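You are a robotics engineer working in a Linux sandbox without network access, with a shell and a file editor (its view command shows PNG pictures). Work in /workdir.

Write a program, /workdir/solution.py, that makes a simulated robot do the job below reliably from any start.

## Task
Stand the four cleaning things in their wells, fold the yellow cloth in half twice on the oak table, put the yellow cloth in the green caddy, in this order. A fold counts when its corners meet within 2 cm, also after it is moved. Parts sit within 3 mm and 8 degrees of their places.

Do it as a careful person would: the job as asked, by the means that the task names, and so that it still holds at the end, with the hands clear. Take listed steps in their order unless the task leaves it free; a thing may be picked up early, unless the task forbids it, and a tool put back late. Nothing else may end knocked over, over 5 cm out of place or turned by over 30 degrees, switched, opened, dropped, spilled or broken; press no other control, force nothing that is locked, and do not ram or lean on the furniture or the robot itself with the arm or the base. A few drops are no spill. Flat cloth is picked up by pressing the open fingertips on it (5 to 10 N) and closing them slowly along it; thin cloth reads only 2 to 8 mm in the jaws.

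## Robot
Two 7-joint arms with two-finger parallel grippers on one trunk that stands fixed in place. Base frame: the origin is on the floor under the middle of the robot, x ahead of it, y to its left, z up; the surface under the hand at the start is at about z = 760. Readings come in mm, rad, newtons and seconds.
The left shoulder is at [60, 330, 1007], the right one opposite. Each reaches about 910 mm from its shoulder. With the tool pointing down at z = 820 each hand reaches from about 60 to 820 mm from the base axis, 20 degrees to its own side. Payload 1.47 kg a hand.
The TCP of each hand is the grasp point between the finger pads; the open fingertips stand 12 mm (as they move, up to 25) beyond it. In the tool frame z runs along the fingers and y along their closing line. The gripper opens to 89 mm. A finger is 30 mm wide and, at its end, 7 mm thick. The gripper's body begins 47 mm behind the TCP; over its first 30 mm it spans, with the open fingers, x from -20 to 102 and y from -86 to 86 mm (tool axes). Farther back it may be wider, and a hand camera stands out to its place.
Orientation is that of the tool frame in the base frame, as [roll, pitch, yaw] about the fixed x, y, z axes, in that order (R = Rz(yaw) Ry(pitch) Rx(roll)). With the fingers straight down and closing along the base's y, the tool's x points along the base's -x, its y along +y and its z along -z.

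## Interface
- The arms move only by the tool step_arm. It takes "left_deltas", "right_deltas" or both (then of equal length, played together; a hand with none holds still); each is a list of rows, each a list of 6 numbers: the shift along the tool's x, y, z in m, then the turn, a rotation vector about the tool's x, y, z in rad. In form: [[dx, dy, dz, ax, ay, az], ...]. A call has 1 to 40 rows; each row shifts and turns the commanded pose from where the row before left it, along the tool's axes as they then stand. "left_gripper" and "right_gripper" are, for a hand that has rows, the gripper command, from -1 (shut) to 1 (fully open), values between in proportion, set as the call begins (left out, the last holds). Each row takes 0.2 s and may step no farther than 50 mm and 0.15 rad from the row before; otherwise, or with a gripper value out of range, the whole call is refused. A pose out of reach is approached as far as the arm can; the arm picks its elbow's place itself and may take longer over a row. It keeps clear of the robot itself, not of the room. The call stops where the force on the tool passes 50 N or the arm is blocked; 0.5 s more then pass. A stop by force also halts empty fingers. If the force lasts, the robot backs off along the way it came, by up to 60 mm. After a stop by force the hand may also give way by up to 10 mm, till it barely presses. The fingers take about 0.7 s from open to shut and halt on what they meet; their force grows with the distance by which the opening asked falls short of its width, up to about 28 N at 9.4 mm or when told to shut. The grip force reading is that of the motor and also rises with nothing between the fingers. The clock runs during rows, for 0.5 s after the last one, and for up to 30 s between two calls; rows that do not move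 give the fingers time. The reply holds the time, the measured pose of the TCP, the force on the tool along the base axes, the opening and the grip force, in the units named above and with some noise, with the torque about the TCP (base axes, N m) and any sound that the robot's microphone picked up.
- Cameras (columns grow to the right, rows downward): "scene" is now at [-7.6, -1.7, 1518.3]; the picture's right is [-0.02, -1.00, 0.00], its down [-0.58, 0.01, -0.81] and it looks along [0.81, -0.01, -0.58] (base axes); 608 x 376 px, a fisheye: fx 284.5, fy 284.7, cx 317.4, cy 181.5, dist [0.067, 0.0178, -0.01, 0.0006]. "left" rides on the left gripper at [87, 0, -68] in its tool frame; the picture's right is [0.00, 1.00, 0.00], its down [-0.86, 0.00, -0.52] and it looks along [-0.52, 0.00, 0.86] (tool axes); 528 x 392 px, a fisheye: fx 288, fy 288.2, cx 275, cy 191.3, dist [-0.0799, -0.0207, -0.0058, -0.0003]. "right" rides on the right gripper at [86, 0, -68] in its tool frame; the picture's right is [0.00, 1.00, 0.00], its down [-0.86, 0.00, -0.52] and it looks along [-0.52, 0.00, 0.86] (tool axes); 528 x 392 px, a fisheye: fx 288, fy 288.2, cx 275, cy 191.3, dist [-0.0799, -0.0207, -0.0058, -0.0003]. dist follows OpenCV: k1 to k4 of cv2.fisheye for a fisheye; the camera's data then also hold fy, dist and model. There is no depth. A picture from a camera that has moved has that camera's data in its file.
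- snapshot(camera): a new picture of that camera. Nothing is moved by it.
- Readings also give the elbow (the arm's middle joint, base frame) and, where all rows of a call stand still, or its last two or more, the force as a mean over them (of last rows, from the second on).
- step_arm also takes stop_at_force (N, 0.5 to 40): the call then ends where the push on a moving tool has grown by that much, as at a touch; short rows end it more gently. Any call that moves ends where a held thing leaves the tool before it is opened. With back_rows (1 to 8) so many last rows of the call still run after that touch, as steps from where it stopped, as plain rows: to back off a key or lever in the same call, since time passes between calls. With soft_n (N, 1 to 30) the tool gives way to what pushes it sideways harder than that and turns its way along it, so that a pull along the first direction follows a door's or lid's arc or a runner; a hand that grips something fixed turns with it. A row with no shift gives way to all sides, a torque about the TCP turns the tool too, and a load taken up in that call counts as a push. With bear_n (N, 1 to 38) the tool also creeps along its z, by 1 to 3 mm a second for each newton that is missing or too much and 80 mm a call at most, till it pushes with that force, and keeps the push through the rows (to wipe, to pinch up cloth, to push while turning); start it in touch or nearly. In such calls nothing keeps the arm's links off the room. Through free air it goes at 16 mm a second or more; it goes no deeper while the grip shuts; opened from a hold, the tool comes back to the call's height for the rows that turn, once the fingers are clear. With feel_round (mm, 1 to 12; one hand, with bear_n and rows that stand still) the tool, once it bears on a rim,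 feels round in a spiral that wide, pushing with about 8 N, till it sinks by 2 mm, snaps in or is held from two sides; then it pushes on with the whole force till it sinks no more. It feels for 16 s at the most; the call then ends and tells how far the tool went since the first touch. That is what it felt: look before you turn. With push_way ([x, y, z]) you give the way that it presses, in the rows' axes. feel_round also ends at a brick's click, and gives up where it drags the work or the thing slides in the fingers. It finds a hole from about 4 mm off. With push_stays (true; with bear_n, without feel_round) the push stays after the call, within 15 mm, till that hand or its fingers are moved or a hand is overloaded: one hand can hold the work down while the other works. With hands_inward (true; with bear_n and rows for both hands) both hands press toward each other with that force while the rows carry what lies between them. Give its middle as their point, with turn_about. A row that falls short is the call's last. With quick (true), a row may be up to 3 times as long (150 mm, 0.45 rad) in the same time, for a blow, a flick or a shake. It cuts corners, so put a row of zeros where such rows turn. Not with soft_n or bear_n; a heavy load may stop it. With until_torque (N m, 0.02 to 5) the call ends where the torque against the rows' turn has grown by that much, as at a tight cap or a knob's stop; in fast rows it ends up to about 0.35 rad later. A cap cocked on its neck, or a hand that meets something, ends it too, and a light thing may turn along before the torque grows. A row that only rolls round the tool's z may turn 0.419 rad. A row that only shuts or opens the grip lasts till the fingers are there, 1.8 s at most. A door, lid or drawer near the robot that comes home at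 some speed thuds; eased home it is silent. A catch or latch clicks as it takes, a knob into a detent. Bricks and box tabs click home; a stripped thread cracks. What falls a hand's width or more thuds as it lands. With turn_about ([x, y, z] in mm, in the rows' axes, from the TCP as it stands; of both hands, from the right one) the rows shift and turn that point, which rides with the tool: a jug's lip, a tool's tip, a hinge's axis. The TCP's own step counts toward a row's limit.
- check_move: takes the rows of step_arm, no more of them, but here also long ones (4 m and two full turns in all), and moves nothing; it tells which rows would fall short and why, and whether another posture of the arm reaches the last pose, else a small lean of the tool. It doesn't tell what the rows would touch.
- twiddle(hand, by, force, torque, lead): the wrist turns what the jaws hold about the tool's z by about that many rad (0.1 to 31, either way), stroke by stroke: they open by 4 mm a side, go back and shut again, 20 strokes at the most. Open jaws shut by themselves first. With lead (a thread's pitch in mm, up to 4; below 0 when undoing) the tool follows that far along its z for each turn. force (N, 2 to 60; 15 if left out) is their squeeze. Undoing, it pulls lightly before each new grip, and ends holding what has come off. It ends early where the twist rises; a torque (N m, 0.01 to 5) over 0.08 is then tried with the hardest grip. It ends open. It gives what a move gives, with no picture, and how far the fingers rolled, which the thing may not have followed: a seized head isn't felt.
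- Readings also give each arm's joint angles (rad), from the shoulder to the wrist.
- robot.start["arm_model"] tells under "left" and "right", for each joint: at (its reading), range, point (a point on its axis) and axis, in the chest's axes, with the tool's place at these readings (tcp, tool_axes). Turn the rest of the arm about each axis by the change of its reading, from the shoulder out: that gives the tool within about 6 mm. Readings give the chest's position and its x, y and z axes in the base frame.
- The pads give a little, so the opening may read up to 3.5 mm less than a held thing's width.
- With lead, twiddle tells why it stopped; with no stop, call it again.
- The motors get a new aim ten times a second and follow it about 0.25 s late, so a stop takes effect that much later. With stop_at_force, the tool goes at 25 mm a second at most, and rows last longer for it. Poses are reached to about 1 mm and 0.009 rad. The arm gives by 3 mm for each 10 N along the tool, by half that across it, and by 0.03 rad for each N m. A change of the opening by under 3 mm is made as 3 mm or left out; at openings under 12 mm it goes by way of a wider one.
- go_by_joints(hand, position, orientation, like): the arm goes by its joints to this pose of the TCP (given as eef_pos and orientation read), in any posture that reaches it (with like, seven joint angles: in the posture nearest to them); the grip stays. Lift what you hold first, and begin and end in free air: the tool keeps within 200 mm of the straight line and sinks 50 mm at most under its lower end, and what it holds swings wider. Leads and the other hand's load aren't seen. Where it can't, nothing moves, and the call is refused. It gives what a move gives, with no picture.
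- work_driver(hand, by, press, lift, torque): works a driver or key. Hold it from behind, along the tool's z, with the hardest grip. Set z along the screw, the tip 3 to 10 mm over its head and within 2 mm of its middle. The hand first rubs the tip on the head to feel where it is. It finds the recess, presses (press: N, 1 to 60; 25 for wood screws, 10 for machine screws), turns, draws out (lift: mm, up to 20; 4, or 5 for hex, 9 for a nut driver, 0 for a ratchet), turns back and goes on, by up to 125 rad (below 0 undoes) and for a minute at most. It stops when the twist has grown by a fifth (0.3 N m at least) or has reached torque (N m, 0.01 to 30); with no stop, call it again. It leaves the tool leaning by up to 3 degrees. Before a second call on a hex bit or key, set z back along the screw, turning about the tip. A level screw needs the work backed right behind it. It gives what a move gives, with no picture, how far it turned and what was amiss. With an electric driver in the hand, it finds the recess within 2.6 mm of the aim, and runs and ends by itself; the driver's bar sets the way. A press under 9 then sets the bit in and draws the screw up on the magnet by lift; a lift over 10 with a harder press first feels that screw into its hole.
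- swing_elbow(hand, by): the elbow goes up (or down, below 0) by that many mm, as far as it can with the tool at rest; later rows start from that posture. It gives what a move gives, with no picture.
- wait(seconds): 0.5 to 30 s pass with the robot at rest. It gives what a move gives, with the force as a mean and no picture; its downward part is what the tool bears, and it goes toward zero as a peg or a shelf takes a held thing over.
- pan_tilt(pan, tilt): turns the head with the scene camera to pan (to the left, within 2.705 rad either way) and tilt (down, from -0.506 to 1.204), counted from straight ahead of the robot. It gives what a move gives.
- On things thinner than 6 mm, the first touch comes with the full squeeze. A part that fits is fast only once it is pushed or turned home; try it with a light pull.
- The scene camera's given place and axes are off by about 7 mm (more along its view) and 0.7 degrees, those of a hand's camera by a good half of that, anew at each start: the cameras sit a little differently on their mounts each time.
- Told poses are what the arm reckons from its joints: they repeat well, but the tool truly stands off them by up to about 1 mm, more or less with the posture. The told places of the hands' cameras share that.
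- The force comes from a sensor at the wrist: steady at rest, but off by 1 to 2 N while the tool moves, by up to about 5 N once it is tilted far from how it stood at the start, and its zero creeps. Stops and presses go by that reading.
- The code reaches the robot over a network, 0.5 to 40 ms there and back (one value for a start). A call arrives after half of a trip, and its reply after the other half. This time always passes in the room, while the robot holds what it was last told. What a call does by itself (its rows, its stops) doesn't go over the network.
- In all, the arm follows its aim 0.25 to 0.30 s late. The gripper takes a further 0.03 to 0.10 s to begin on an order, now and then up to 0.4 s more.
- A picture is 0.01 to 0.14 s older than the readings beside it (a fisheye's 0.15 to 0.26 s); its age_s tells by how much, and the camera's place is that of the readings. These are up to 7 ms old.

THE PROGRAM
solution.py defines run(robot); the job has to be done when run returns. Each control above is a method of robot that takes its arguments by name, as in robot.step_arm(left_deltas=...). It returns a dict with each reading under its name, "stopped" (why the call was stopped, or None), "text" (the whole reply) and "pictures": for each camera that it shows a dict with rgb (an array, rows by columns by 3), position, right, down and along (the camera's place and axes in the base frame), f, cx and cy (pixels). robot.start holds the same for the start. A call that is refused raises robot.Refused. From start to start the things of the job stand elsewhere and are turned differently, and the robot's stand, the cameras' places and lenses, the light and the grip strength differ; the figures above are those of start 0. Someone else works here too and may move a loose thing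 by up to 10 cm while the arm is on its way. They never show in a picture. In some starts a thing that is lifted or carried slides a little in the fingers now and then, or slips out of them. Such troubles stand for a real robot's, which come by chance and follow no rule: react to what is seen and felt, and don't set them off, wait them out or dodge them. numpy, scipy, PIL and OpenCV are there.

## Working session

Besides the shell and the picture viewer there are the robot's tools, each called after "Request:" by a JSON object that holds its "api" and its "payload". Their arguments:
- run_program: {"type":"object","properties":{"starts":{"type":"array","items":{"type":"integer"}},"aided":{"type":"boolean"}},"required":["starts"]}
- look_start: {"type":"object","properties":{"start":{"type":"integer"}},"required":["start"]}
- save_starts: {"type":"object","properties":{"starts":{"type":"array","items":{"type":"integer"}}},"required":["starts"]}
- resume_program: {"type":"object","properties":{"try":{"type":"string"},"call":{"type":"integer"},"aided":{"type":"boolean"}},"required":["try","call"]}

Start 0 reads:
t: 0.0
left_eef_pos: [476.1, 440.9, 1063.0]
left_orientation: [3.142, -0.001, 3.14]
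left_contact_force: [0.1, 0.0, 0.0]
left_torque: [0.0, 0.01, 0.0]
left_grip_width: 88.7
left_gripper_force: 0.0
left_joint angles: [-1.492, -0.377, 1.037, 1.93, 0.326, 1.421, 2.601]
left_elbow: [98.9, 243.9, 1289.1]
right_eef_pos: [462.3, -15.2, 1018.2]
right_orientation: [3.142, 0.0, -3.142]
right_contact_force: [0.2, 0.0, 0.1]
right_torque: [-0.01, 0.03, 0.0]
right_grip_width: 88.7
right_gripper_force: 0.1
right_joint angles: [0.51, 0.113, 0.164, 1.759, -0.019, 1.271, -2.464]
right_elbow: [129.9, -280.9, 1291.9]
chest position: [0.0, 0.0, 1007.2]
chest axes: [[1.0, -0.0002, 0.0], [0.0002, 1.0, 0.0], [0.0, 0.0, 1.0]]
head pan, tilt: [-0.017, 0.62]
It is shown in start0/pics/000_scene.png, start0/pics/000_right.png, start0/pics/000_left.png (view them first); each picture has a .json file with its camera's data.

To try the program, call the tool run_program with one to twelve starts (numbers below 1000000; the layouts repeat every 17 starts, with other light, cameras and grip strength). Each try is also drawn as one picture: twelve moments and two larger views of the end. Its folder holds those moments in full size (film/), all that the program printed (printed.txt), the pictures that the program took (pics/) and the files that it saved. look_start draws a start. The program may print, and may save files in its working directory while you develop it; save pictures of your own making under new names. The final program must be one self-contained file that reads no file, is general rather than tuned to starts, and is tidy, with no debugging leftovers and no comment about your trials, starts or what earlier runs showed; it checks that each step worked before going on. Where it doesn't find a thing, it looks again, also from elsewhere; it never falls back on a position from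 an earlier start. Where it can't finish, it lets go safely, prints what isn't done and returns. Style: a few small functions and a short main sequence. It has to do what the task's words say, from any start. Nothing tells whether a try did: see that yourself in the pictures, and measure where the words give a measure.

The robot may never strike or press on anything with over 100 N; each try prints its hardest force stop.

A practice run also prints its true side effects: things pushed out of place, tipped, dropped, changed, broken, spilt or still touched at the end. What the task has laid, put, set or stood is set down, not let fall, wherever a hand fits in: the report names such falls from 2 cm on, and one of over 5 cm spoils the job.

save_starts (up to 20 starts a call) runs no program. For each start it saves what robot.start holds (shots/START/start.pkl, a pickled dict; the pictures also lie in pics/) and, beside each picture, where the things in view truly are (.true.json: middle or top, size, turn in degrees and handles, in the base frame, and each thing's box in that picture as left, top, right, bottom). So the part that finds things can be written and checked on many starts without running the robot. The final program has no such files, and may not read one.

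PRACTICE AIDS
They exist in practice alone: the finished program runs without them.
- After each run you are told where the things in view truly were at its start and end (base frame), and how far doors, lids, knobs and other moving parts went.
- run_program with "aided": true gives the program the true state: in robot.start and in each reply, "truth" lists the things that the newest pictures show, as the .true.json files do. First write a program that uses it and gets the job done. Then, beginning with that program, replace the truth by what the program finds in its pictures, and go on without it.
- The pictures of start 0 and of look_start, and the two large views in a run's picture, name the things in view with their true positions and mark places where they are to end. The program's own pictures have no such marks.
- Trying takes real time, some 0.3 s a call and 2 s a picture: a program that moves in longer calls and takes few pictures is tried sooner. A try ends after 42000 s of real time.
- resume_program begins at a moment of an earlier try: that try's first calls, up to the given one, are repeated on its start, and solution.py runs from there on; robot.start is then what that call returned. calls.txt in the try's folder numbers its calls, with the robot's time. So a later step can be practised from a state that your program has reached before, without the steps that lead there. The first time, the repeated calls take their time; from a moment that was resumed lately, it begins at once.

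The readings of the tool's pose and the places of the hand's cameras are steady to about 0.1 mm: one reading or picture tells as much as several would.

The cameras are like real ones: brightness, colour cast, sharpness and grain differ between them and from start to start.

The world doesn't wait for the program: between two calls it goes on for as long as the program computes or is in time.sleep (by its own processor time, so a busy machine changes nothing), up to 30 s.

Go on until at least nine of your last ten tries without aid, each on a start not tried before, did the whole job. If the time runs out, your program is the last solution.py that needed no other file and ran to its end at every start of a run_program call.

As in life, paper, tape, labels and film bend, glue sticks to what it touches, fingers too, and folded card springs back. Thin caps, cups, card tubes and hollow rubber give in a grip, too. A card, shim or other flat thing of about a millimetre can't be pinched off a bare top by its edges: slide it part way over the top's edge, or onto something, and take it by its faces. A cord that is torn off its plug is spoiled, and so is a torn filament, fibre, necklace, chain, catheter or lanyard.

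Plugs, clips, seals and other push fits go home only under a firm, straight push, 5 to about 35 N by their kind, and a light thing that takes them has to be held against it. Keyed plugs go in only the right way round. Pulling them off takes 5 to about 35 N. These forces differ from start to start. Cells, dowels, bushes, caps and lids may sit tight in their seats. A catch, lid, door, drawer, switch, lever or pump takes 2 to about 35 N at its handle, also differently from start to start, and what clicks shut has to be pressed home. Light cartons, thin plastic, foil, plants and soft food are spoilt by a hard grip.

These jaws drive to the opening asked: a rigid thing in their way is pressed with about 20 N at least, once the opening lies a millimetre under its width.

```bash
cd /workdir; ls -laR . | head -50; cat start0/pics/*.json; nproc; free -g; python3 -c "import cv2, scipy, numpy; print(cv2.__version__, scipy.__version__, numpy.__version__)"; pip list 2>/dev/null
```

```text
.:
total 16
drwxr-xr-x  4 agent agent 4096 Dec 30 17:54 .
drwxr-xr-x 22 root  root  4096 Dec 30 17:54 ..
drwxr-xr-x  2 agent agent 4096 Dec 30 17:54 pics
drwxr-xr-x  3 agent agent 4096 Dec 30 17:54 start0

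./pics:
total 8
drwxr-xr-x 2 agent agent 4096 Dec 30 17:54 .
drwxr-xr-x 4 agent agent 4096 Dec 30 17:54 ..

./start0:
total 12
drwxr-xr-x 3 agent agent 4096 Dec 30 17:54 .
drwxr-xr-x 4 agent agent 4096 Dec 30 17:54 ..
drwxr-xr-x 2 agent agent 4096 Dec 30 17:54 pics

./start0/pics:
total 936
drwxr-xr-x 2 agent agent   4096 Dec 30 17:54 .
drwxr-xr-x 3 agent agent   4096 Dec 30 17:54 ..
-rw-r--r-- 1 agent agent    270 Jan  1  1970 000_left.json
-rw-r--r-- 1 agent agent 308876 Jan  1  1970 000_left.png
-rw-r--r-- 1 agent agent    274 Jan  1  1970 000_right.json
-rw-r--r-- 1 agent agent 313278 Jan  1  1970 000_right.png
-rw-r--r-- 1 agent agent    268 Jan  1  1970 000_scene.json
-rw-r--r-- 1 agent agent 308489 Jan  1  1970 000_scene.png
{"position": [389.3, 440.5, 1130.2], "right": [0.0034, 1.0, 0.0001], "down": [0.857, -0.003, 0.5153], "along": [0.5153, -0.0015, -0.857], "f": 288.0, "cx": 275.0, "cy": 191.3, "fy": 288.2, "dist": [-0.0799, -0.0207, -0.0058, -0.0003], "model": "fisheye", "age_s": 0.258}{"position": [376.2, -15.3, 1085.8], "right": [0.0007, 1.0, -0.0003], "down": [0.8566, -0.0004, 0.5162], "along": [0.5162, -0.0006, -0.8566], "f": 288.0, "cx": 275.0, "cy": 191.3, "fy": 288.2, "dist": [-0.0799, -0.0207, -0.0058, -0.0003], "model": "fisheye", "age_s": 0.225}{"position": [-7.6, -1.7, 1518.3], "right": [-0.0182, -0.9998, 0.0], "down": [-0.5812, 0.0106, -0.8137], "along": [0.8136, -0.0148, -0.5813], "f": 284.5, "cx": 317.4, "cy": 181.5, "fy": 284.7, "dist": [0.067, 0.0178, -0.01, 0.0006], "model": "fisheye", "age_s": 0.232}2
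               total        used        free      shared  buff/cache   available
Mem:               3           0           3           0           0           3
Swap:              0           0           0
4.12.0 1.16.1 2.3.5
```

View /workdir/start0/pics/000_scene.png

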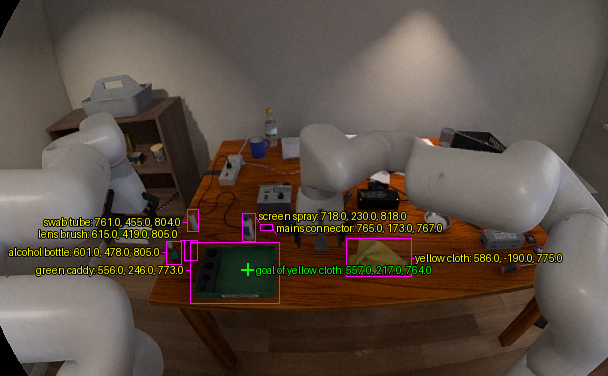

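View /workdir/start0/pics/000_right.png

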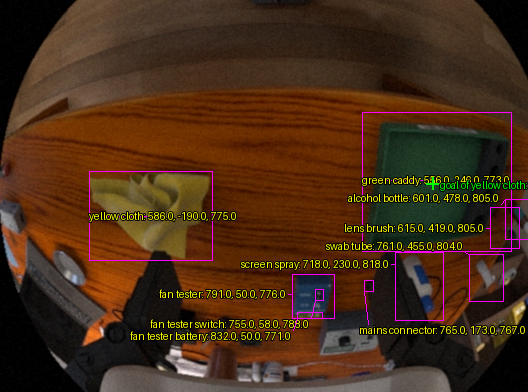

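View /workdir/start0/pics/000_left.png

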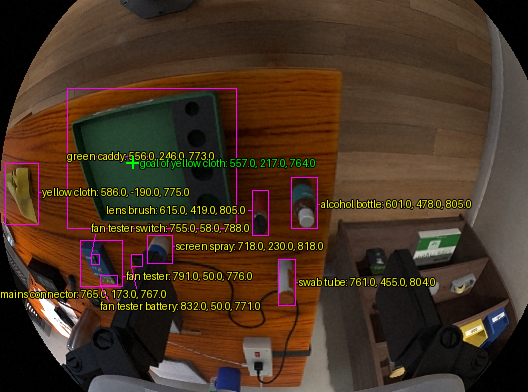

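Request:
{"api": "save_starts", "payload": {"starts": [0,1,2,3,4,5,6,7,8,9,10,11,12,13,14,15,16]}}

```text
shots/0: start.pkl, pics/000_scene.true.json, pics/000_right.true.json, pics/000_left.true.json
shots/1: start.pkl, pics/000_scene.true.json, pics/000_right.true.json, pics/000_left.true.json
shots/2: start.pkl, pics/000_scene.true.json, pics/000_right.true.json, pics/000_left.true.json
shots/3: start.pkl, pics/000_scene.true.json, pics/000_right.true.json, pics/000_left.true.json
shots/4: start.pkl, pics/000_scene.true.json, pics/000_right.true.json, pics/000_left.true.json
shots/5: start.pkl, pics/000_scene.true.json, pics/000_right.true.json, pics/000_left.true.json
shots/6: start.pkl, pics/000_scene.true.json, pics/000_right.true.json, pics/000_left.true.json
shots/7: start.pkl, pics/000_scene.true.json, pics/000_right.true.json, pics/000_left.true.json
shots/8: start.pkl, pics/000_scene.true.json, pics/000_right.true.json, pics/000_left.true.json
shots/9: start.pkl, pics/000_scene.true.json, pics/000_right.true.json, pics/000_left.true.json
shots/10: start.pkl, pics/000_scene.true.json, pics/000_right.true.json, pics/000_left.true.json
shots/11: start.pkl, pics/000_scene.true.json, pics/000_right.true.json, pics/000_left.true.json
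shots/12: start.pkl, pics/000_scene.true.json, pics/000_right.true.json, pics/000_left.true.json
shots/13: start.pkl, pics/000_scene.true.json, pics/000_right.true.json, pics/000_left.true.json
shots/14: start.pkl, pics/000_scene.true.json, pics/000_right.true.json, pics/000_left.true.json
shots/15: start.pkl, pics/000_scene.true.json, pics/000_right.true.json, pics/000_left.true.json
shots/16: start.pkl, pics/000_scene.true.json, pics/000_right.true.json, pics/000_left.true.json
```

```bash
cd /workdir; ls shots/0 shots/0/pics; cat shots/0/pics/000_left.true.json; echo; cat shots/0/pics/000_scene.true.json; echo; python3 -c "
import pickle
d=pickle.load(open('shots/0/start.pkl','rb'))
for k,v in d.items():
    if k=='pictures':
        for c,p in v.items(): print(c,{a:(b if a!='rgb' else b.shape) for a,b in p.items()})
    else: print(k,':',v)
"
```

```text
shots/0:
pics
start.pkl

shots/0/pics:
000_left.json
000_left.png
000_left.true.json
000_right.json
000_right.png
000_right.true.json
000_scene.json
000_scene.png
000_scene.true.json
{"time_s": 0.0, "things": [{"name": "green caddy", "centre": [556.0, 246.0, 773.0], "size": [252.0, 192.0, 26.0], "yaw": -87.0, "tilt": 0, "foot_top_z": [760.0, 786.0], "box": [67, 88, 236, 228]}, {"name": "screen spray", "centre": [718.0, 230.0, 818.0], "size": [36.0, 36.0, 116.0], "yaw": 180.0, "tilt": 0, "foot_top_z": [760.0, 876.0], "box": [147, 235, 172, 263]}, {"name": "alcohol bottle", "centre": [601.0, 478.0, 805.0], "size": [30.0, 30.0, 90.0], "yaw": -126.0, "tilt": 0, "foot_top_z": [760.0, 850.0], "box": [291, 177, 317, 228]}, {"name": "swab tube", "centre": [761.0, 455.0, 804.0], "size": [25.0, 25.0, 88.0], "yaw": 131.0, "tilt": 0, "foot_top_z": [760.0, 848.0], "box": [278, 259, 295, 305]}, {"name": "lens brush", "centre": [615.0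, 419.0, 805.0], "size": [21.0, 21.0, 90.0], "yaw": -114.0, "tilt": 0, "foot_top_z": [760.0, 850.0], "box": [252, 190, 268, 235]}, {"name": "yellow cloth", "centre": [586.0, -190.0, 775.0], "corners": [[700.0, -167.0, 762.0], [541.0, -100.0, 772.0], [543.0, -313.0, 761.0], [586.0, -314.0, 763.0]], "top_z": 813.0, "own_corners": [[614.0, -122.0, 767.0], [551.0, -170.0, 761.0], [543.0, -313.0, 761.0], [700.0, -167.0, 762.0]], "lies_open": 0.27, "box": [5, 163, 38, 224]}, {"name": "green caddy", "top": [557.0, 217.0, 764.0], "size": [186.0, 184.0], "yaw": -87.0}, {"name": "fan tester switch", "centre": [755.0, 58.0, 788.0], "moves": "turns", "axis": [0.0, 1.0, 0.0], "pivot": [755.0, 58.0, 787.0], "now": -9.0, "shut_open": [-9.0, 9.0], "box": [91, 254, 99, 264]}, {"name": "fan tester", "centre": [791.0, 50.0, 776.0], "size": [60.0, 116.0, 32.0], "yaw": -90.0, "tilt": 0, "foot_top_z": [760.0, 791.0], "box": [80, 240, 122, 286]}, {"name": "mains connector", "centre": [765.0, 173.0, 767.0], "size": [25.0, 15.0, 47.0], "yaw": 0.0, "tilt": 90, "foot_top_z": [760.0, 775.0], "box": [131, 254, 142, 266]}, {"name": "fan tester battery", "centre": [832.0, 50.0, 771.0], "size": [49.0, 26.0, 17.0], "yaw": -90.0, "tilt": 0, "foot_top_z": [762.0, 779.0], "box": [100, 275, 117, 285]}]}
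{"time_s": 0.0, "things": [{"name": "green caddy", "centre": [556.0, 246.0, 773.0], "size": [252.0, 192.0, 26.0], "yaw": -87.0, "tilt": 0, "foot_top_z": [760.0, 786.0], "box": [190, 242, 279, 303]}, {"name": "screen spray", "centre": [718.0, 230.0, 818.0], "size": [36.0, 36.0, 116.0], "yaw": 180.0, "tilt": 0, "foot_top_z": [760.0, 876.0], "box": [242, 213, 255, 241]}, {"name": "alcohol bottle", "centre": [601.0, 478.0, 805.0], "size": [30.0, 30.0, 90.0], "yaw": -126.0, "tilt": 0, "foot_top_z": [760.0, 850.0], "box": [166, 241, 181, 264]}, {"name": "swab tube", "centre": [761.0, 455.0, 804.0], "size": [25.0, 25.0, 88.0], "yaw": 131.0, "tilt": 0, "foot_top_z": [760.0, 848.0], "box": [187, 209, 198, 231]}, {"name": "lens brush", "centre": [615.0, 419.0, 805.0], "size": [21.0, 21.0, 90.0], "yaw": -114.0, "tilt": 0, "foot_top_z": [760.0, 850.0], "box": [184, 240, 197, 260]}, {"name": "yellow cloth", "centre": [586.0, -190.0, 775.0], "corners": [[700.0, -167.0, 762.0], [541.0, -100.0, 772.0], [543.0, -313.0, 761.0], [586.0, -314.0, 763.0]], "top_z": 813.0, "own_corners": [[614.0, -122.0, 767.0], [551.0, -170.0, 761.0], [543.0, -313.0, 761.0], [700.0, -167.0, 762.0]], "lies_open": 0.27, "box": [346, 238, 411, 276]}, {"name": "green caddy", "top": [557.0, 217.0, 764.0], "size": [186.0, 184.0], "yaw": -87.0}, {"name": "fan tester switch", "centre": [755.0, 58.0, 788.0], "moves": "turns", "axis": [0.0, 1.0, 0.0], "pivot": [755.0, 58.0, 787.0], "now": -9.0, "shut_open": [-9.0, 9.0]}, {"name": "fan tester", "centre": [791.0, 50.0, 776.0], "size": [60.0, 116.0, 32.0], "yaw": -90.0, "tilt": 0, "foot_top_z": [760.0, 791.0]}, {"name": "mains connector", "centre": [765.0, 173.0, 767.0], "size": [25.0, 15.0, 47.0], "yaw": 0.0, "tilt": 90, "foot_top_z": [760.0, 775.0], "box": [260, 224, 272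, 230]}, {"name": "fan tester battery", "centre": [832.0, 50.0, 771.0], "size": [49.0, 26.0, 17.0], "yaw": -90.0, "tilt": 0, "foot_top_z": [762.0, 779.0]}]}
stopped : None
text : t: 0.0
left_eef_pos: [476.1, 440.9, 1063.0]
left_orientation: [3.142, -0.001, 3.14]
left_contact_force: [0.1, 0.0, 0.0]
left_torque: [0.0, 0.01, 0.0]
left_grip_width: 88.7
left_gripper_force: 0.0
left_joint angles: [-1.492, -0.377, 1.037, 1.93, 0.326, 1.421, 2.601]
left_elbow: [98.9, 243.9, 1289.1]
right_eef_pos: [462.3, -15.2, 1018.2]
right_orientation: [3.142, 0.0, -3.142]
right_contact_force: [0.2, 0.0, 0.1]
right_torque: [-0.01, 0.03, 0.0]
right_grip_width: 88.7
right_gripper_force: 0.1
right_joint angles: [0.51, 0.113, 0.164, 1.759, -0.019, 1.271, -2.464]
right_elbow: [129.9, -280.9, 1291.9]
chest position: [0.0, 0.0, 1007.2]
chest axes: [[1.0, -0.0002, 0.0], [0.0002, 1.0, 0.0], [0.0, 0.0, 1.0]]
head pan, tilt: [-0.017, 0.62]
t : 0.0
left_eef_pos : [476.1, 440.9, 1063.0]
left_orientation : [3.142, -0.001, 3.14]
left_contact_force : [0.1, 0.0, 0.0]
left_torque : [0.0, 0.01, 0.0]
left_grip_width : 88.7
left_gripper_force : 0.0
left_joint angles : [-1.492, -0.377, 1.037, 1.93, 0.326, 1.421, 2.601]
left_elbow : [98.9, 243.9, 1289.1]
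right_eef_pos : [462.3, -15.2, 1018.2]
right_orientation : [3.142, 0.0, -3.142]
right_contact_force : [0.2, 0.0, 0.1]
right_torque : [-0.01, 0.03, 0.0]
right_grip_width : 88.7
right_gripper_force : 0.1
right_joint angles : [0.51, 0.113, 0.164, 1.759, -0.019, 1.271, -2.464]
right_elbow : [129.9, -280.9, 1291.9]
chest position : [0.0, 0.0, 1007.2]
chest axes : [[1.0, -0.0002, 0.0], [0.0002, 1.0, 0.0], [0.0, 0.0, 1.0]]
head pan, tilt : [-0.017, 0.62]
scene {'position': array([  -7.6,   -1.7, 1518.3]), 'right': array([-0.0182, -0.9998,  0.    ]), 'down': array([-0.5812,  0.0106, -0.8137]), 'along': array([ 0.8136, -0.0148, -0.5813]), 'f': 284.5, 'cx': 317.4, 'cy': 181.5, 'fy': 284.7, 'dist': array([ 0.067 ,  0.0178, -0.01  ,  0.0006]), 'model': 'fisheye', 'age_s': 0.232, 'rgb': (376, 608, 3)}
right {'position': array([ 376.2,  -15.3, 1085.8]), 'right': array([ 7.e-04,  1.e+00, -3.e-04]), 'down': array([ 8.566e-01, -4.000e-04,  5.162e-01]), 'along': array([ 5.162e-01, -6.000e-04, -8.566e-01]), 'f': 288.0, 'cx': 275.0, 'cy': 191.3, 'fy': 288.2, 'dist': array([-0.0799, -0.0207, -0.0058, -0.0003]), 'model': 'fisheye', 'age_s': 0.225, 'rgb': (392, 528, 3)}
left {'position': array([ 389.3,  440.5, 1130.2]), 'right': array([3.4e-03, 1.0e+00, 1.0e-04]), 'down': array([ 0.857 , -0.003 ,  0.5153]), 'along': array([ 0.5153, -0.0015, -0.857 ]), 'f': 288.0, 'cx': 275.0, 'cy': 191.3, 'fy': 288.2, 'dist': array([-0.0799, -0.0207, -0.0058, -0.0003]), 'model': 'fisheye', 'age_s': 0.258, 'rgb': (392, 528, 3)}
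arm_model : {'left': {'at': [-1.49261, -0.37734, 1.03638, 1.92981, 0.3255, 1.41983, 2.60019], 'range': [[-3.05433, 3.05433], [-2.02458, 2.05949], [-3.05433, 3.05433], [-0.05236, 3.15905], [-3.05433, 3.05433], [-1.65806, 3.10669], [-3.05433, 3.05433]], 'point': [[60.0, 330.0, 0.0], [60.0, 330.0, 0.0], [51.6, 222.4, 272.4], [98.6, 243.6, 282.2], [411.3, 402.0, 303.1], [411.3, 402.0, 303.1], [476.4, 441.1, 206.0]], 'axis': [[0.0, 0.0, -1.0], [-0.9969, 0.0781, 0.0], [0.0288, 0.3673, -0.9297], [-0.4452, 0.8374, 0.317], [-0.848, -0.508, 0.151], [-0.5138, 0.8579, 0.0009], [0.0011, -0.0005, 1.0]], 'slides': [False, False, False, False, False, False, False], 'tcp': [476.2, 441.2, 56.2], 'tool_axes': [[-1.0, 0.0017, 0.0011], [0.0017, 1.0, 0.0004], [-0.0011, 0.0005, -1.0]]}, 'right': {'at': [0.50929, 0.11327, 0.16441, 1.75964, -0.0192, 1.27025, -2.46406], 'range': [[-3.05433, 3.05433], [-2.02458, 2.05949], [-3.05433, 3.05433], [-0.05236, 3.15905], [-3.05433, 3.05433], [-1.65806, 3.10669], [-3.05433, 3.05433]], 'point': [[60.0, -330.0, 0.0], [60.0, -330.0, 0.0], [88.9, -313.9, 291.1], [129.6, -281.3, 285.3], [403.2, -62.7, 257.9], [403.2, -62.7, 257.9], [462.3, -15.0, 160.9]], 'axis': [[0.0, 0.0, 1.0], [-0.4875, 0.8731, 0.0], [0.0987, 0.0551, 0.9936], [-0.623, 0.782, 0.0185], [0.7437, 0.5994, -0.296], [-0.6275, 0.7786, 0.0002], [-0.0001, 0.0002, -1.0]], 'slides': [False, False, False, False, False, False, False], 'tcp': [462.3, -15.0, 11.1], 'tool_axes': [[-1.0, -0.0008, 0.0001], [-0.0008, 1.0, 0.0002], [-0.0001, 0.0002, -1.0]]}}
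```

```bash
cd /workdir; cat > summ.py <<'E'
import json,pickle,sys
for s in sys.argv[1:]:
    d=pickle.load(open(f'shots/{s}/start.pkl','rb'))
    print('==',s,d['left_eef_pos'],d['right_eef_pos'],d['head pan, tilt'], d['chest position'])
    seen={}
    for c in ['scene','left','right']:
        for t in json.load(open(f'shots/{s}/pics/000_{c}.true.json'))['things']:
            seen[(t['name'],'top' in t)]={k:v for k,v in t.items() if k not in('box','name','tilt','foot_top_z')}
    for k,v in seen.items():
        if k[0] in('green caddy','screen spray','alcohol bottle','swab tube','lens brush','yellow cloth'): print('  ',k[0],v)
    print('   other:',[(k[0],v.get('centre')) for k,v in seen.items() if k[0] not in('green caddy','screen spray','alcohol bottle','swab tube','lens brush','yellow cloth')])
E
python3 summ.py $(seq 0 16)
```

```text
== 0 [476.1, 440.9, 1063.0] [462.3, -15.2, 1018.2] [-0.017, 0.62] [0.0, 0.0, 1007.2]
   green caddy {'centre': [556.0, 246.0, 773.0], 'size': [252.0, 192.0, 26.0], 'yaw': -87.0}
   screen spray {'centre': [718.0, 230.0, 818.0], 'size': [36.0, 36.0, 116.0], 'yaw': 180.0}
   alcohol bottle {'centre': [601.0, 478.0, 805.0], 'size': [30.0, 30.0, 90.0], 'yaw': -126.0}
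   swab tube {'centre': [761.0, 455.0, 804.0], 'size': [25.0, 25.0, 88.0], 'yaw': 131.0}
   lens brush {'centre': [615.0, 419.0, 805.0], 'size': [21.0, 21.0, 90.0], 'yaw': -114.0}
   yellow cloth {'centre': [586.0, -190.0, 775.0], 'corners': [[700.0, -167.0, 762.0], [541.0, -100.0, 772.0], [543.0, -313.0, 761.0], [586.0, -314.0, 763.0]], 'top_z': 813.0, 'own_corners': [[614.0, -122.0, 767.0], [551.0, -170.0, 761.0], [543.0, -313.0, 761.0], [700.0, -167.0, 762.0]], 'lies_open': 0.27}
   green caddy {'top': [557.0, 217.0, 764.0], 'size': [186.0, 184.0], 'yaw': -87.0}
   other: [('fan tester switch', [755.0, 58.0, 788.0]), ('fan tester', [791.0, 50.0, 776.0]), ('mains connector', [765.0, 173.0, 767.0]), ('fan tester battery', [832.0, 50.0, 771.0])]
== 1 [281.8, 663.1, 1085.1] [450.2, -108.7, 1034.7] [-0.258, 0.958] [0.0, 0.1, 1007.0]
   green caddy {'centre': [561.0, 137.0, 773.0], 'size': [252.0, 192.0, 26.0], 'yaw': 74.0}
   screen spray {'centre': [745.0, 388.0, 818.0], 'size': [36.0, 36.0, 116.0], 'yaw': -130.0}
   alcohol bottle {'centre': [471.0, 366.0, 805.0], 'size': [30.0, 30.0, 90.0], 'yaw': 39.0}
   swab tube {'centre': [521.0, 478.0, 804.0], 'size': [25.0, 25.0, 88.0], 'yaw': 45.0}
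   lens brush {'centre': [592.0, 329.0, 805.0], 'size': [21.0, 21.0, 90.0], 'yaw': -108.0}
   yellow cloth {'centre': [640.0, -189.0, 777.0], 'corners': [[711.0, -281.0, 778.0], [720.0, -107.0, 761.0], [556.0, -141.0, 771.0], [634.0, -328.0, 761.0]], 'top_z': 813.0, 'own_corners': [[630.0, -119.0, 775.0], [603.0, -195.0, 761.0], [634.0, -328.0, 761.0], [720.0, -107.0, 761.0]], 'lies_open': 0.31}
   green caddy {'top': [569.0, 165.0, 764.0], 'size': [186.0, 184.0], 'yaw': 74.0}
   other: [('fan tester switch', [755.0, 58.0, 788.0]), ('fan tester', [791.0, 50.0, 776.0])]
== 2 [343.6, 613.0, 1109.3] [374.6, -115.4, 1108.2] [-0.152, 1.0] [-0.2, 0.0, 1006.9]
   green caddy {'centre': [591.0, 18.0, 773.0], 'size': [252.0, 192.0, 26.0], 'yaw': -105.0}
   screen spray {'centre': [544.0, 333.0, 818.0], 'size': [36.0, 36.0, 116.0], 'yaw': 149.0}
   alcohol bottle {'centre': [539.0, 224.0, 805.0], 'size': [30.0, 30.0, 90.0], 'yaw': -149.0}
   swab tube {'centre': [726.0, 286.0, 804.0], 'size': [25.0, 25.0, 88.0], 'yaw': 84.0}
   lens brush {'centre': [788.0, 270.0, 805.0], 'size': [21.0, 21.0, 90.0], 'yaw': -53.0}
   yellow cloth {'centre': [547.0, -363.0, 775.0], 'corners': [[611.0, -461.0, 772.0], [638.0, -295.0, 761.0], [464.0, -296.0, 767.0], [529.0, -490.0, 761.0]], 'top_z': 813.0, 'own_corners': [[544.0, -278.0, 767.0], [511.0, -359.0, 761.0], [529.0, -490.0, 761.0], [638.0, -295.0, 761.0]], 'lies_open': 0.29}
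   green caddy {'top': [584.0, -10.0, 764.0], 'size': [186.0, 184.0], 'yaw': -105.0}
   other: []
== 3 [362.9, 288.3, 1104.9] [451.7, -101.9, 1044.3] [0.443, 0.827] [-0.0, 0.1, 1007.1]
   green caddy {'centre': [554.0, 147.0, 773.0], 'size': [252.0, 192.0, 26.0], 'yaw': -94.0}
   screen spray {'centre': [693.0, 365.0, 818.0], 'size': [36.0, 36.0, 116.0], 'yaw': -27.0}
   alcohol bottle {'centre': [568.0, 331.0, 805.0], 'size': [30.0, 30.0, 90.0], 'yaw': 143.0}
   swab tube {'centre': [456.0, 327.0, 804.0], 'size': [25.0, 25.0, 88.0], 'yaw': -67.0}
   lens brush {'centre': [595.0, 384.0, 805.0], 'size': [21.0, 21.0, 90.0], 'yaw': -98.0}
   yellow cloth {'centre': [502.0, -245.0, 777.0], 'corners': [[568.0, -317.0, 762.0], [599.0, -231.0, 761.0], [456.0, -165.0, 761.0], [454.0, -360.0, 761.0]], 'top_z': 816.0, 'own_corners': [[535.0, -168.0, 771.0], [476.0, -237.0, 761.0], [454.0, -360.0, 761.0], [599.0, -231.0, 761.0]], 'lies_open': 0.24}
   green caddy {'top': [552.0, 118.0, 764.0], 'size': [186.0, 184.0], 'yaw': -94.0}
   other: [('fan tester switch', [705.0, 8.0, 788.0]), ('fan tester', [740.0, 0.0, 776.0]), ('fan tester battery', [782.0, 0.0, 771.0]), ('mains connector', [715.0, 123.0, 767.0])]
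== 4 [426.1, 321.9, 1008.8] [390.2, -31.2, 1093.2] [0.12, 0.843] [-0.0, 0.0, 1007.1]
   green caddy {'centre': [454.0, 161.0, 773.0], 'size': [252.0, 192.0, 26.0], 'yaw': -90.0}
   screen spray {'centre': [701.0, 235.0, 818.0], 'size': [36.0, 36.0, 116.0], 'yaw': 43.0}
   alcohol bottle {'centre': [397.0, 371.0, 805.0], 'size': [30.0, 30.0, 90.0], 'yaw': -63.0}
   swab tube {'centre': [456.0, 377.0, 804.0], 'size': [25.0, 25.0, 88.0], 'yaw': -136.0}
   lens brush {'centre': [696.0, 388.0, 805.0], 'size': [21.0, 21.0, 90.0], 'yaw': -99.0}
   yellow cloth {'centre': [473.0, -270.0, 777.0], 'corners': [[579.0, -250.0, 761.0], [449.0, -184.0, 766.0], [405.0, -385.0, 761.0], [555.0, -329.0, 761.0]], 'top_z': 823.0, 'own_corners': [[504.0, -208.0, 761.0], [432.0, -256.0, 761.0], [405.0, -385.0, 761.0], [579.0, -250.0, 761.0]], 'lies_open': 0.27}
   green caddy {'top': [454.0, 132.0, 764.0], 'size': [186.0, 184.0], 'yaw': -90.0}
   other: [('mains connector', [665.0, 123.0, 767.0]), ('fan tester switch', [655.0, 8.0, 788.0]), ('fan tester', [690.0, 0.0, 776.0]), ('load switch', [779.0, 131.0, 818.0])]
== 5 [249.4, 682.8, 1090.5] [462.0, -32.7, 1001.9] [0.037, 1.018] [-0.1, -0.0, 1006.8]
   green caddy {'centre': [532.0, 247.0, 773.0], 'size': [252.0, 192.0, 26.0], 'yaw': -172.0}
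   screen spray {'centre': [577.0, 442.0, 818.0], 'size': [36.0, 36.0, 116.0], 'yaw': 170.0}
   alcohol bottle {'centre': [724.0, 472.0, 805.0], 'size': [30.0, 30.0, 90.0], 'yaw': -3.0}
   swab tube {'centre': [482.0, 467.0, 804.0], 'size': [25.0, 25.0, 88.0], 'yaw': 84.0}
   lens brush {'centre': [716.0, 394.0, 805.0], 'size': [21.0, 21.0, 90.0], 'yaw': -84.0}
   yellow cloth {'centre': [547.0, -99.0, 777.0], 'corners': [[649.0, -79.0, 762.0], [510.0, -9.0, 774.0], [515.0, -222.0, 761.0], [559.0, -220.0, 761.0]], 'top_z': 813.0, 'own_corners': [[581.0, -36.0, 768.0], [516.0, -81.0, 761.0], [515.0, -222.0, 761.0], [649.0, -79.0, 762.0]], 'lies_open': 0.25}
   green caddy {'top': [503.0, 243.0, 764.0], 'size': [186.0, 184.0], 'yaw': -172.0}
   other: [('fan tester switch', [705.0, 58.0, 788.0]), ('fan tester', [741.0, 50.0, 776.0]), ('mains connector', [715.0, 173.0, 767.0]), ('fan tester battery', [782.0, 50.0, 771.0]), ('current dial', [827.0, 123.0, 825.0])]
== 6 [401.9, 230.1, 1078.3] [452.5, -98.7, 1014.0] [-0.199, 1.012] [-0.1, 0.0, 1007.1]
   green caddy {'centre': [534.0, 80.0, 773.0], 'size': [252.0, 192.0, 26.0], 'yaw': -98.0}
   screen spray {'centre': [402.0, 386.0, 818.0], 'size': [36.0, 36.0, 116.0], 'yaw': -33.0}
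   alcohol bottle {'centre': [500.0, 369.0, 805.0], 'size': [30.0, 30.0, 90.0], 'yaw': 42.0}
   swab tube {'centre': [550.0, 303.0, 804.0], 'size': [25.0, 25.0, 88.0], 'yaw': 35.0}
   lens brush {'centre': [695.0, 321.0, 805.0], 'size': [21.0, 21.0, 90.0], 'yaw': -124.0}
   yellow cloth {'centre': [468.0, -270.0, 774.0], 'corners': [[567.0, -281.0, 762.0], [534.0, -187.0, 761.0], [383.0, -232.0, 773.0], [483.0, -402.0, 761.0]], 'top_z': 812.0, 'own_corners': [[474.0, -204.0, 768.0], [436.0, -270.0, 761.0], [483.0, -402.0, 761.0], [534.0, -187.0, 761.0]], 'lies_open': 0.27}
   green caddy {'top': [529.0, 51.0, 764.0], 'size': [186.0, 184.0], 'yaw': -98.0}
   other: [('fan tester switch', [705.0, -42.0, 788.0]), ('fan tester', [740.0, -50.0, 776.0]), ('mains connector', [715.0, 74.0, 767.0]), ('fan tester battery', [782.0, -50.0, 771.0]), ('current dial', [827.0, 23.0, 825.0])]
== 7 [335.8, 620.3, 1061.1] [368.6, -131.4, 1086.4] [-0.005, 0.846] [0.1, 0.0, 1006.9]
   green caddy {'centre': [597.0, 51.0, 773.0], 'size': [252.0, 192.0, 26.0], 'yaw': -94.0}
   screen spray {'centre': [697.0, 237.0, 818.0], 'size': [36.0, 36.0, 116.0], 'yaw': 176.0}
   alcohol bottle {'centre': [568.0, 318.0, 805.0], 'size': [30.0, 30.0, 90.0], 'yaw': 33.0}
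   swab tube {'centre': [778.0, 268.0, 804.0], 'size': [25.0, 25.0, 88.0], 'yaw': -141.0}
   lens brush {'centre': [610.0, 215.0, 805.0], 'size': [21.0, 21.0, 90.0], 'yaw': -107.0}
   yellow cloth {'centre': [598.0, -306.0, 774.0], 'corners': [[681.0, -368.0, 763.0], [692.0, -270.0, 761.0], [536.0, -223.0, 772.0], [596.0, -440.0, 761.0]], 'top_z': 808.0, 'own_corners': [[617.0, -236.0, 761.0], [557.0, -301.0, 761.0], [596.0, -440.0, 761.0], [692.0, -270.0, 761.0]], 'lies_open': 0.25}
   green caddy {'top': [595.0, 22.0, 764.0], 'size': [186.0, 184.0], 'yaw': -94.0}
   other: []
== 8 [286.6, 660.5, 1006.4] [388.8, -45.1, 1054.7] [-0.176, 0.82] [-0.3, -0.0, 1007.0]
   green caddy {'centre': [640.0, 100.0, 773.0], 'size': [252.0, 192.0, 26.0], 'yaw': -86.0}
   screen spray {'centre': [625.0, 379.0, 818.0], 'size': [36.0, 36.0, 116.0], 'yaw': 126.0}
   alcohol bottle {'centre': [735.0, 457.0, 805.0], 'size': [30.0, 30.0, 90.0], 'yaw': -103.0}
   swab tube {'centre': [537.0, 500.0, 804.0], 'size': [25.0, 25.0, 88.0], 'yaw': 22.0}
   lens brush {'centre': [742.0, 324.0, 805.0], 'size': [21.0, 21.0, 90.0], 'yaw': -67.0}
   yellow cloth {'centre': [684.0, -161.0, 776.0], 'corners': [[781.0, -112.0, 761.0], [621.0, -88.0, 770.0], [686.0, -289.0, 767.0], [740.0, -271.0, 761.0]], 'top_z': 814.0, 'own_corners': [[696.0, -92.0, 765.0], [648.0, -161.0, 761.0], [686.0, -289.0, 767.0], [781.0, -112.0, 761.0]], 'lies_open': 0.25}
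   green caddy {'top': [642.0, 71.0, 764.0], 'size': [186.0, 184.0], 'yaw': -86.0}
   other: []
== 9 [304.5, 647.9, 1059.3] [454.4, -86.7, 1028.4] [0.405, 1.201] [0.1, -0.0, 1006.9]
   green caddy {'centre': [589.0, 88.0, 773.0], 'size': [252.0, 192.0, 26.0], 'yaw': -104.0}
   screen spray {'centre': [508.0, 404.0, 818.0], 'size': [36.0, 36.0, 116.0], 'yaw': 110.0}
   alcohol bottle {'centre': [564.0, 286.0, 805.0], 'size': [30.0, 30.0, 90.0], 'yaw': -66.0}
   swab tube {'centre': [493.0, 274.0, 804.0], 'size': [25.0, 25.0, 88.0], 'yaw': 23.0}
   lens brush {'centre': [748.0, 409.0, 805.0], 'size': [21.0, 21.0, 90.0], 'yaw': -86.0}
   yellow cloth {'centre': [632.0, -227.0, 776.0], 'corners': [[711.0, -326.0, 783.0], [689.0, -143.0, 761.0], [543.0, -175.0, 769.0], [652.0, -354.0, 775.0]], 'top_z': 810.0, 'own_corners': [[601.0, -157.0, 761.0], [595.0, -242.0, 761.0], [652.0, -354.0, 775.0], [689.0, -143.0, 761.0]], 'lies_open': 0.26}
   green caddy {'top': [582.0, 60.0, 764.0], 'size': [186.0, 184.0], 'yaw': -104.0}
   other: [('fan tester switch', [755.0, 8.0, 788.0]), ('fan tester', [790.0, 0.0, 776.0])]
== 10 [408.8, 217.8, 1090.2] [435.5, -156.1, 1005.1] [0.183, 0.791] [-0.2, -0.1, 1007.1]
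   green caddy {'centre': [552.0, 147.0, 773.0], 'size': [252.0, 192.0, 26.0], 'yaw': -91.0}
   screen spray {'centre': [729.0, 434.0, 818.0], 'size': [36.0, 36.0, 116.0], 'yaw': 142.0}
   alcohol bottle {'centre': [712.0, 151.0, 805.0], 'size': [30.0, 30.0, 90.0], 'yaw': 37.0}
   swab tube {'centre': [567.0, 341.0, 804.0], 'size': [25.0, 25.0, 88.0], 'yaw': -79.0}
   lens brush {'centre': [691.0, 222.0, 805.0], 'size': [21.0, 21.0, 90.0], 'yaw': -98.0}
   yellow cloth {'centre': [577.0, -186.0, 776.0], 'corners': [[634.0, -289.0, 762.0], [661.0, -107.0, 761.0], [499.0, -143.0, 768.0], [580.0, -310.0, 761.0]], 'top_z': 819.0, 'own_corners': [[580.0, -130.0, 769.0], [535.0, -189.0, 761.0], [580.0, -310.0, 761.0], [661.0, -107.0, 761.0]], 'lies_open': 0.27}
   green caddy {'top': [551.0, 118.0, 764.0], 'size': [186.0, 184.0], 'yaw': -91.0}
   other: [('fan tester switch', [755.0, 8.0, 788.0]), ('fan tester', [790.0, 0.0, 776.0])]
== 11 [287.6, 659.8, 1070.8] [384.1, -77.4, 1082.1] [0.218, 0.855] [0.2, 0.1, 1007.0]
   green caddy {'centre': [575.0, 162.0, 773.0], 'size': [252.0, 192.0, 26.0], 'yaw': 114.0}
   screen spray {'centre': [506.0, 408.0, 818.0], 'size': [36.0, 36.0, 116.0], 'yaw': -118.0}
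   alcohol bottle {'centre': [600.0, 359.0, 805.0], 'size': [30.0, 30.0, 90.0], 'yaw': -151.0}
   swab tube {'centre': [781.0, 446.0, 804.0], 'size': [25.0, 25.0, 88.0], 'yaw': 82.0}
   lens brush {'centre': [683.0, 392.0, 805.0], 'size': [21.0, 21.0, 90.0], 'yaw': -90.0}
   yellow cloth {'centre': [594.0, -161.0, 776.0], 'corners': [[651.0, -264.0, 761.0], [678.0, -93.0, 761.0], [522.0, -105.0, 775.0], [595.0, -280.0, 761.0]], 'top_z': 816.0, 'own_corners': [[600.0, -96.0, 771.0], [562.0, -157.0, 761.0], [595.0, -280.0, 761.0], [678.0, -93.0, 761.0]], 'lies_open': 0.25}
   green caddy {'top': [563.0, 188.0, 764.0], 'size': [186.0, 184.0], 'yaw': 114.0}
   other: []
== 12 [402.6, 227.8, 1050.7] [424.3, -185.3, 1040.3] [-0.298, 0.878] [-0.2, 0.1, 1007.0]
   green caddy {'centre': [568.0, -21.0, 773.0], 'size': [252.0, 192.0, 26.0], 'yaw': -81.0}
   screen spray {'centre': [751.0, 321.0, 818.0], 'size': [36.0, 36.0, 116.0], 'yaw': 107.0}
   alcohol bottle {'centre': [546.0, 352.0, 805.0], 'size': [30.0, 30.0, 90.0], 'yaw': 34.0}
   swab tube {'centre': [536.0, 206.0, 804.0], 'size': [25.0, 25.0, 88.0], 'yaw': 127.0}
   lens brush {'centre': [669.0, 215.0, 805.0], 'size': [21.0, 21.0, 90.0], 'yaw': -100.0}
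   yellow cloth {'centre': [608.0, -329.0, 776.0], 'corners': [[675.0, -426.0, 766.0], [700.0, -263.0, 761.0], [537.0, -267.0, 761.0], [608.0, -451.0, 764.0]], 'top_z': 822.0, 'own_corners': [[602.0, -260.0, 770.0], [571.0, -327.0, 761.0], [608.0, -451.0, 764.0], [700.0, -263.0, 761.0]], 'lies_open': 0.27}
   green caddy {'top': [573.0, -50.0, 764.0], 'size': [186.0, 184.0], 'yaw': -81.0}
   other: [('fan tester switch', [755.0, -42.0, 788.0])]
== 13 [419.3, 195.4, 1049.8] [430.4, -171.8, 1040.5] [-0.326, 0.593] [-0.1, -0.0, 1006.9]
   green caddy {'centre': [546.0, 8.0, 773.0], 'size': [252.0, 192.0, 26.0], 'yaw': -89.0}
   screen spray {'centre': [439.0, 278.0, 818.0], 'size': [36.0, 36.0, 116.0], 'yaw': 171.0}
   alcohol bottle {'centre': [774.0, 129.0, 805.0], 'size': [30.0, 30.0, 90.0], 'yaw': 175.0}
   swab tube {'centre': [584.0, 246.0, 804.0], 'size': [25.0, 25.0, 88.0], 'yaw': 39.0}
   lens brush {'centre': [687.0, 153.0, 805.0], 'size': [21.0, 21.0, 90.0], 'yaw': -61.0}
   yellow cloth {'centre': [590.0, -317.0, 776.0], 'corners': [[698.0, -287.0, 761.0], [541.0, -231.0, 769.0], [550.0, -438.0, 761.0], [606.0, -438.0, 762.0]], 'top_z': 821.0, 'own_corners': [[612.0, -248.0, 761.0], [553.0, -302.0, 761.0], [550.0, -438.0, 761.0], [698.0, -287.0, 761.0]], 'lies_open': 0.27}
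   green caddy {'top': [546.0, -21.0, 764.0], 'size': [186.0, 184.0], 'yaw': -89.0}
   other: [('fan tester switch', [705.0, -92.0, 788.0]), ('fan tester', [740.0, -100.0, 776.0]), ('mains connector', [715.0, 23.0, 767.0]), ('fan tester battery', [782.0, -100.0, 771.0])]
== 14 [456.7, 660.6, 1107.5] [393.9, -242.3, 1069.8] [-0.496, 0.869] [0.2, -0.1, 1006.9]
   green caddy {'centre': [554.0, 6.0, 773.0], 'size': [252.0, 192.0, 26.0], 'yaw': 180.0}
   screen spray {'centre': [444.0, 238.0, 818.0], 'size': [36.0, 36.0, 116.0], 'yaw': 29.0}
   alcohol bottle {'centre': [561.0, 195.0, 805.0], 'size': [30.0, 30.0, 90.0], 'yaw': -46.0}
   swab tube {'centre': [701.0, 206.0, 804.0], 'size': [25.0, 25.0, 88.0], 'yaw': 26.0}
   lens brush {'centre': [645.0, 172.0, 805.0], 'size': [21.0, 21.0, 90.0], 'yaw': -75.0}
   yellow cloth {'centre': [550.0, -303.0, 774.0], 'corners': [[656.0, -278.0, 761.0], [509.0, -208.0, 769.0], [488.0, -410.0, 761.0], [631.0, -370.0, 761.0]], 'top_z': 815.0, 'own_corners': [[583.0, -238.0, 767.0], [514.0, -280.0, 761.0], [488.0, -410.0, 761.0], [656.0, -278.0, 761.0]], 'lies_open': 0.28}
   green caddy {'top': [525.0, 6.0, 764.0], 'size': [186.0, 184.0], 'yaw': 180.0}
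   other: [('fan tester switch', [705.0, -142.0, 788.0])]
== 15 [329.3, 626.3, 1079.3] [450.4, -106.4, 1045.0] [-0.066, 0.88] [0.2, 0.0, 1007.1]
   green caddy {'centre': [571.0, 46.0, 773.0], 'size': [252.0, 192.0, 26.0], 'yaw': -87.0}
   screen spray {'centre': [623.0, 341.0, 818.0], 'size': [36.0, 36.0, 116.0], 'yaw': 77.0}
   alcohol bottle {'centre': [567.0, 255.0, 805.0], 'size': [30.0, 30.0, 90.0], 'yaw': 153.0}
   swab tube {'centre': [761.0, 267.0, 804.0], 'size': [25.0, 25.0, 88.0], 'yaw': -140.0}
   lens brush {'centre': [802.0, 322.0, 805.0], 'size': [21.0, 21.0, 90.0], 'yaw': -115.0}
   yellow cloth {'centre': [579.0, -235.0, 776.0], 'corners': [[670.0, -328.0, 761.0], [650.0, -136.0, 761.0], [492.0, -190.0, 776.0], [624.0, -363.0, 761.0]], 'top_z': 816.0, 'own_corners': [[555.0, -160.0, 761.0], [535.0, -248.0, 761.0], [624.0, -363.0, 761.0], [650.0, -136.0, 761.0]], 'lies_open': 0.29}
   green caddy {'top': [573.0, 17.0, 764.0], 'size': [186.0, 184.0], 'yaw': -87.0}
   other: [('fan tester switch', [755.0, -42.0, 788.0]), ('fan tester', [790.0, -50.0, 776.0])]
== 16 [371.1, 277.1, 1080.5] [447.1, -121.4, 1055.8] [-0.284, 1.063] [-0.0, -0.3, 1006.9]
   green caddy {'centre': [585.0, 153.0, 773.0], 'size': [252.0, 192.0, 26.0], 'yaw': -90.0}
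   screen spray {'centre': [722.0, 419.0, 818.0], 'size': [36.0, 36.0, 116.0], 'yaw': 24.0}
   alcohol bottle {'centre': [572.0, 388.0, 805.0], 'size': [30.0, 30.0, 90.0], 'yaw': 172.0}
   swab tube {'centre': [737.0, 303.0, 804.0], 'size': [25.0, 25.0, 88.0], 'yaw': 143.0}
   lens brush {'centre': [657.0, 381.0, 805.0], 'size': [21.0, 21.0, 90.0], 'yaw': -113.0}
   yellow cloth {'centre': [564.0, -162.0, 775.0], 'corners': [[671.0, -125.0, 761.0], [506.0, -77.0, 772.0], [517.0, -283.0, 761.0], [587.0, -287.0, 764.0]], 'top_z': 816.0, 'own_corners': [[593.0, -96.0, 765.0], [531.0, -148.0, 761.0], [517.0, -283.0, 761.0], [671.0, -125.0, 761.0]], 'lies_open': 0.29}
   green caddy {'top': [585.0, 124.0, 764.0], 'size': [186.0, 184.0], 'yaw': -90.0}
   other: [('fan tester switch', [755.0, 8.0, 788.0])]
```

```bash
cd /workdir; cat > mont.py <<'E'
import sys,cv2,numpy as np
def mont(files,out,cols=3,scale=1.0):
    ims=[cv2.imread(f) for f in files]
    ims=[cv2.resize(i,None,fx=scale,fy=scale,interpolation=cv2.INTER_CUBIC if scale>1 else cv2.INTER_AREA) for i in ims]
    h=max(i.shape[0] for i in ims);w=max(i.shape[1] for i in ims)
    rows=(len(ims)+cols-1)//cols
    M=np.zeros((rows*h,cols*w,3),np.uint8)
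    for k,i in enumerate(ims):
        cv2.putText(i,files[k][-34:],(3,12),0,0.4,(0,255,255),1)
        M[k//cols*h:k//cols*h+i.shape[0],k%cols*w:k%cols*w+i.shape[1]]=i
    cv2.imwrite(out,M)
if __name__=='__main__':
    mont(sys.argv[4:],sys.argv[1],int(sys.argv[2]),float(sys.argv[3]))
E
mkdir -p v; python3 mont.py v/a.png 3 1 $(for s in 0 1 2 3 4 5 6 7 8; do echo shots/$s/pics/000_scene.png; done); python3 mont.py v/b.png 3 1 $(for s in 9 10 11 12 13 14 15 16; do echo shots/$s/pics/000_scene.png; done)
```

```text
(no output)
```

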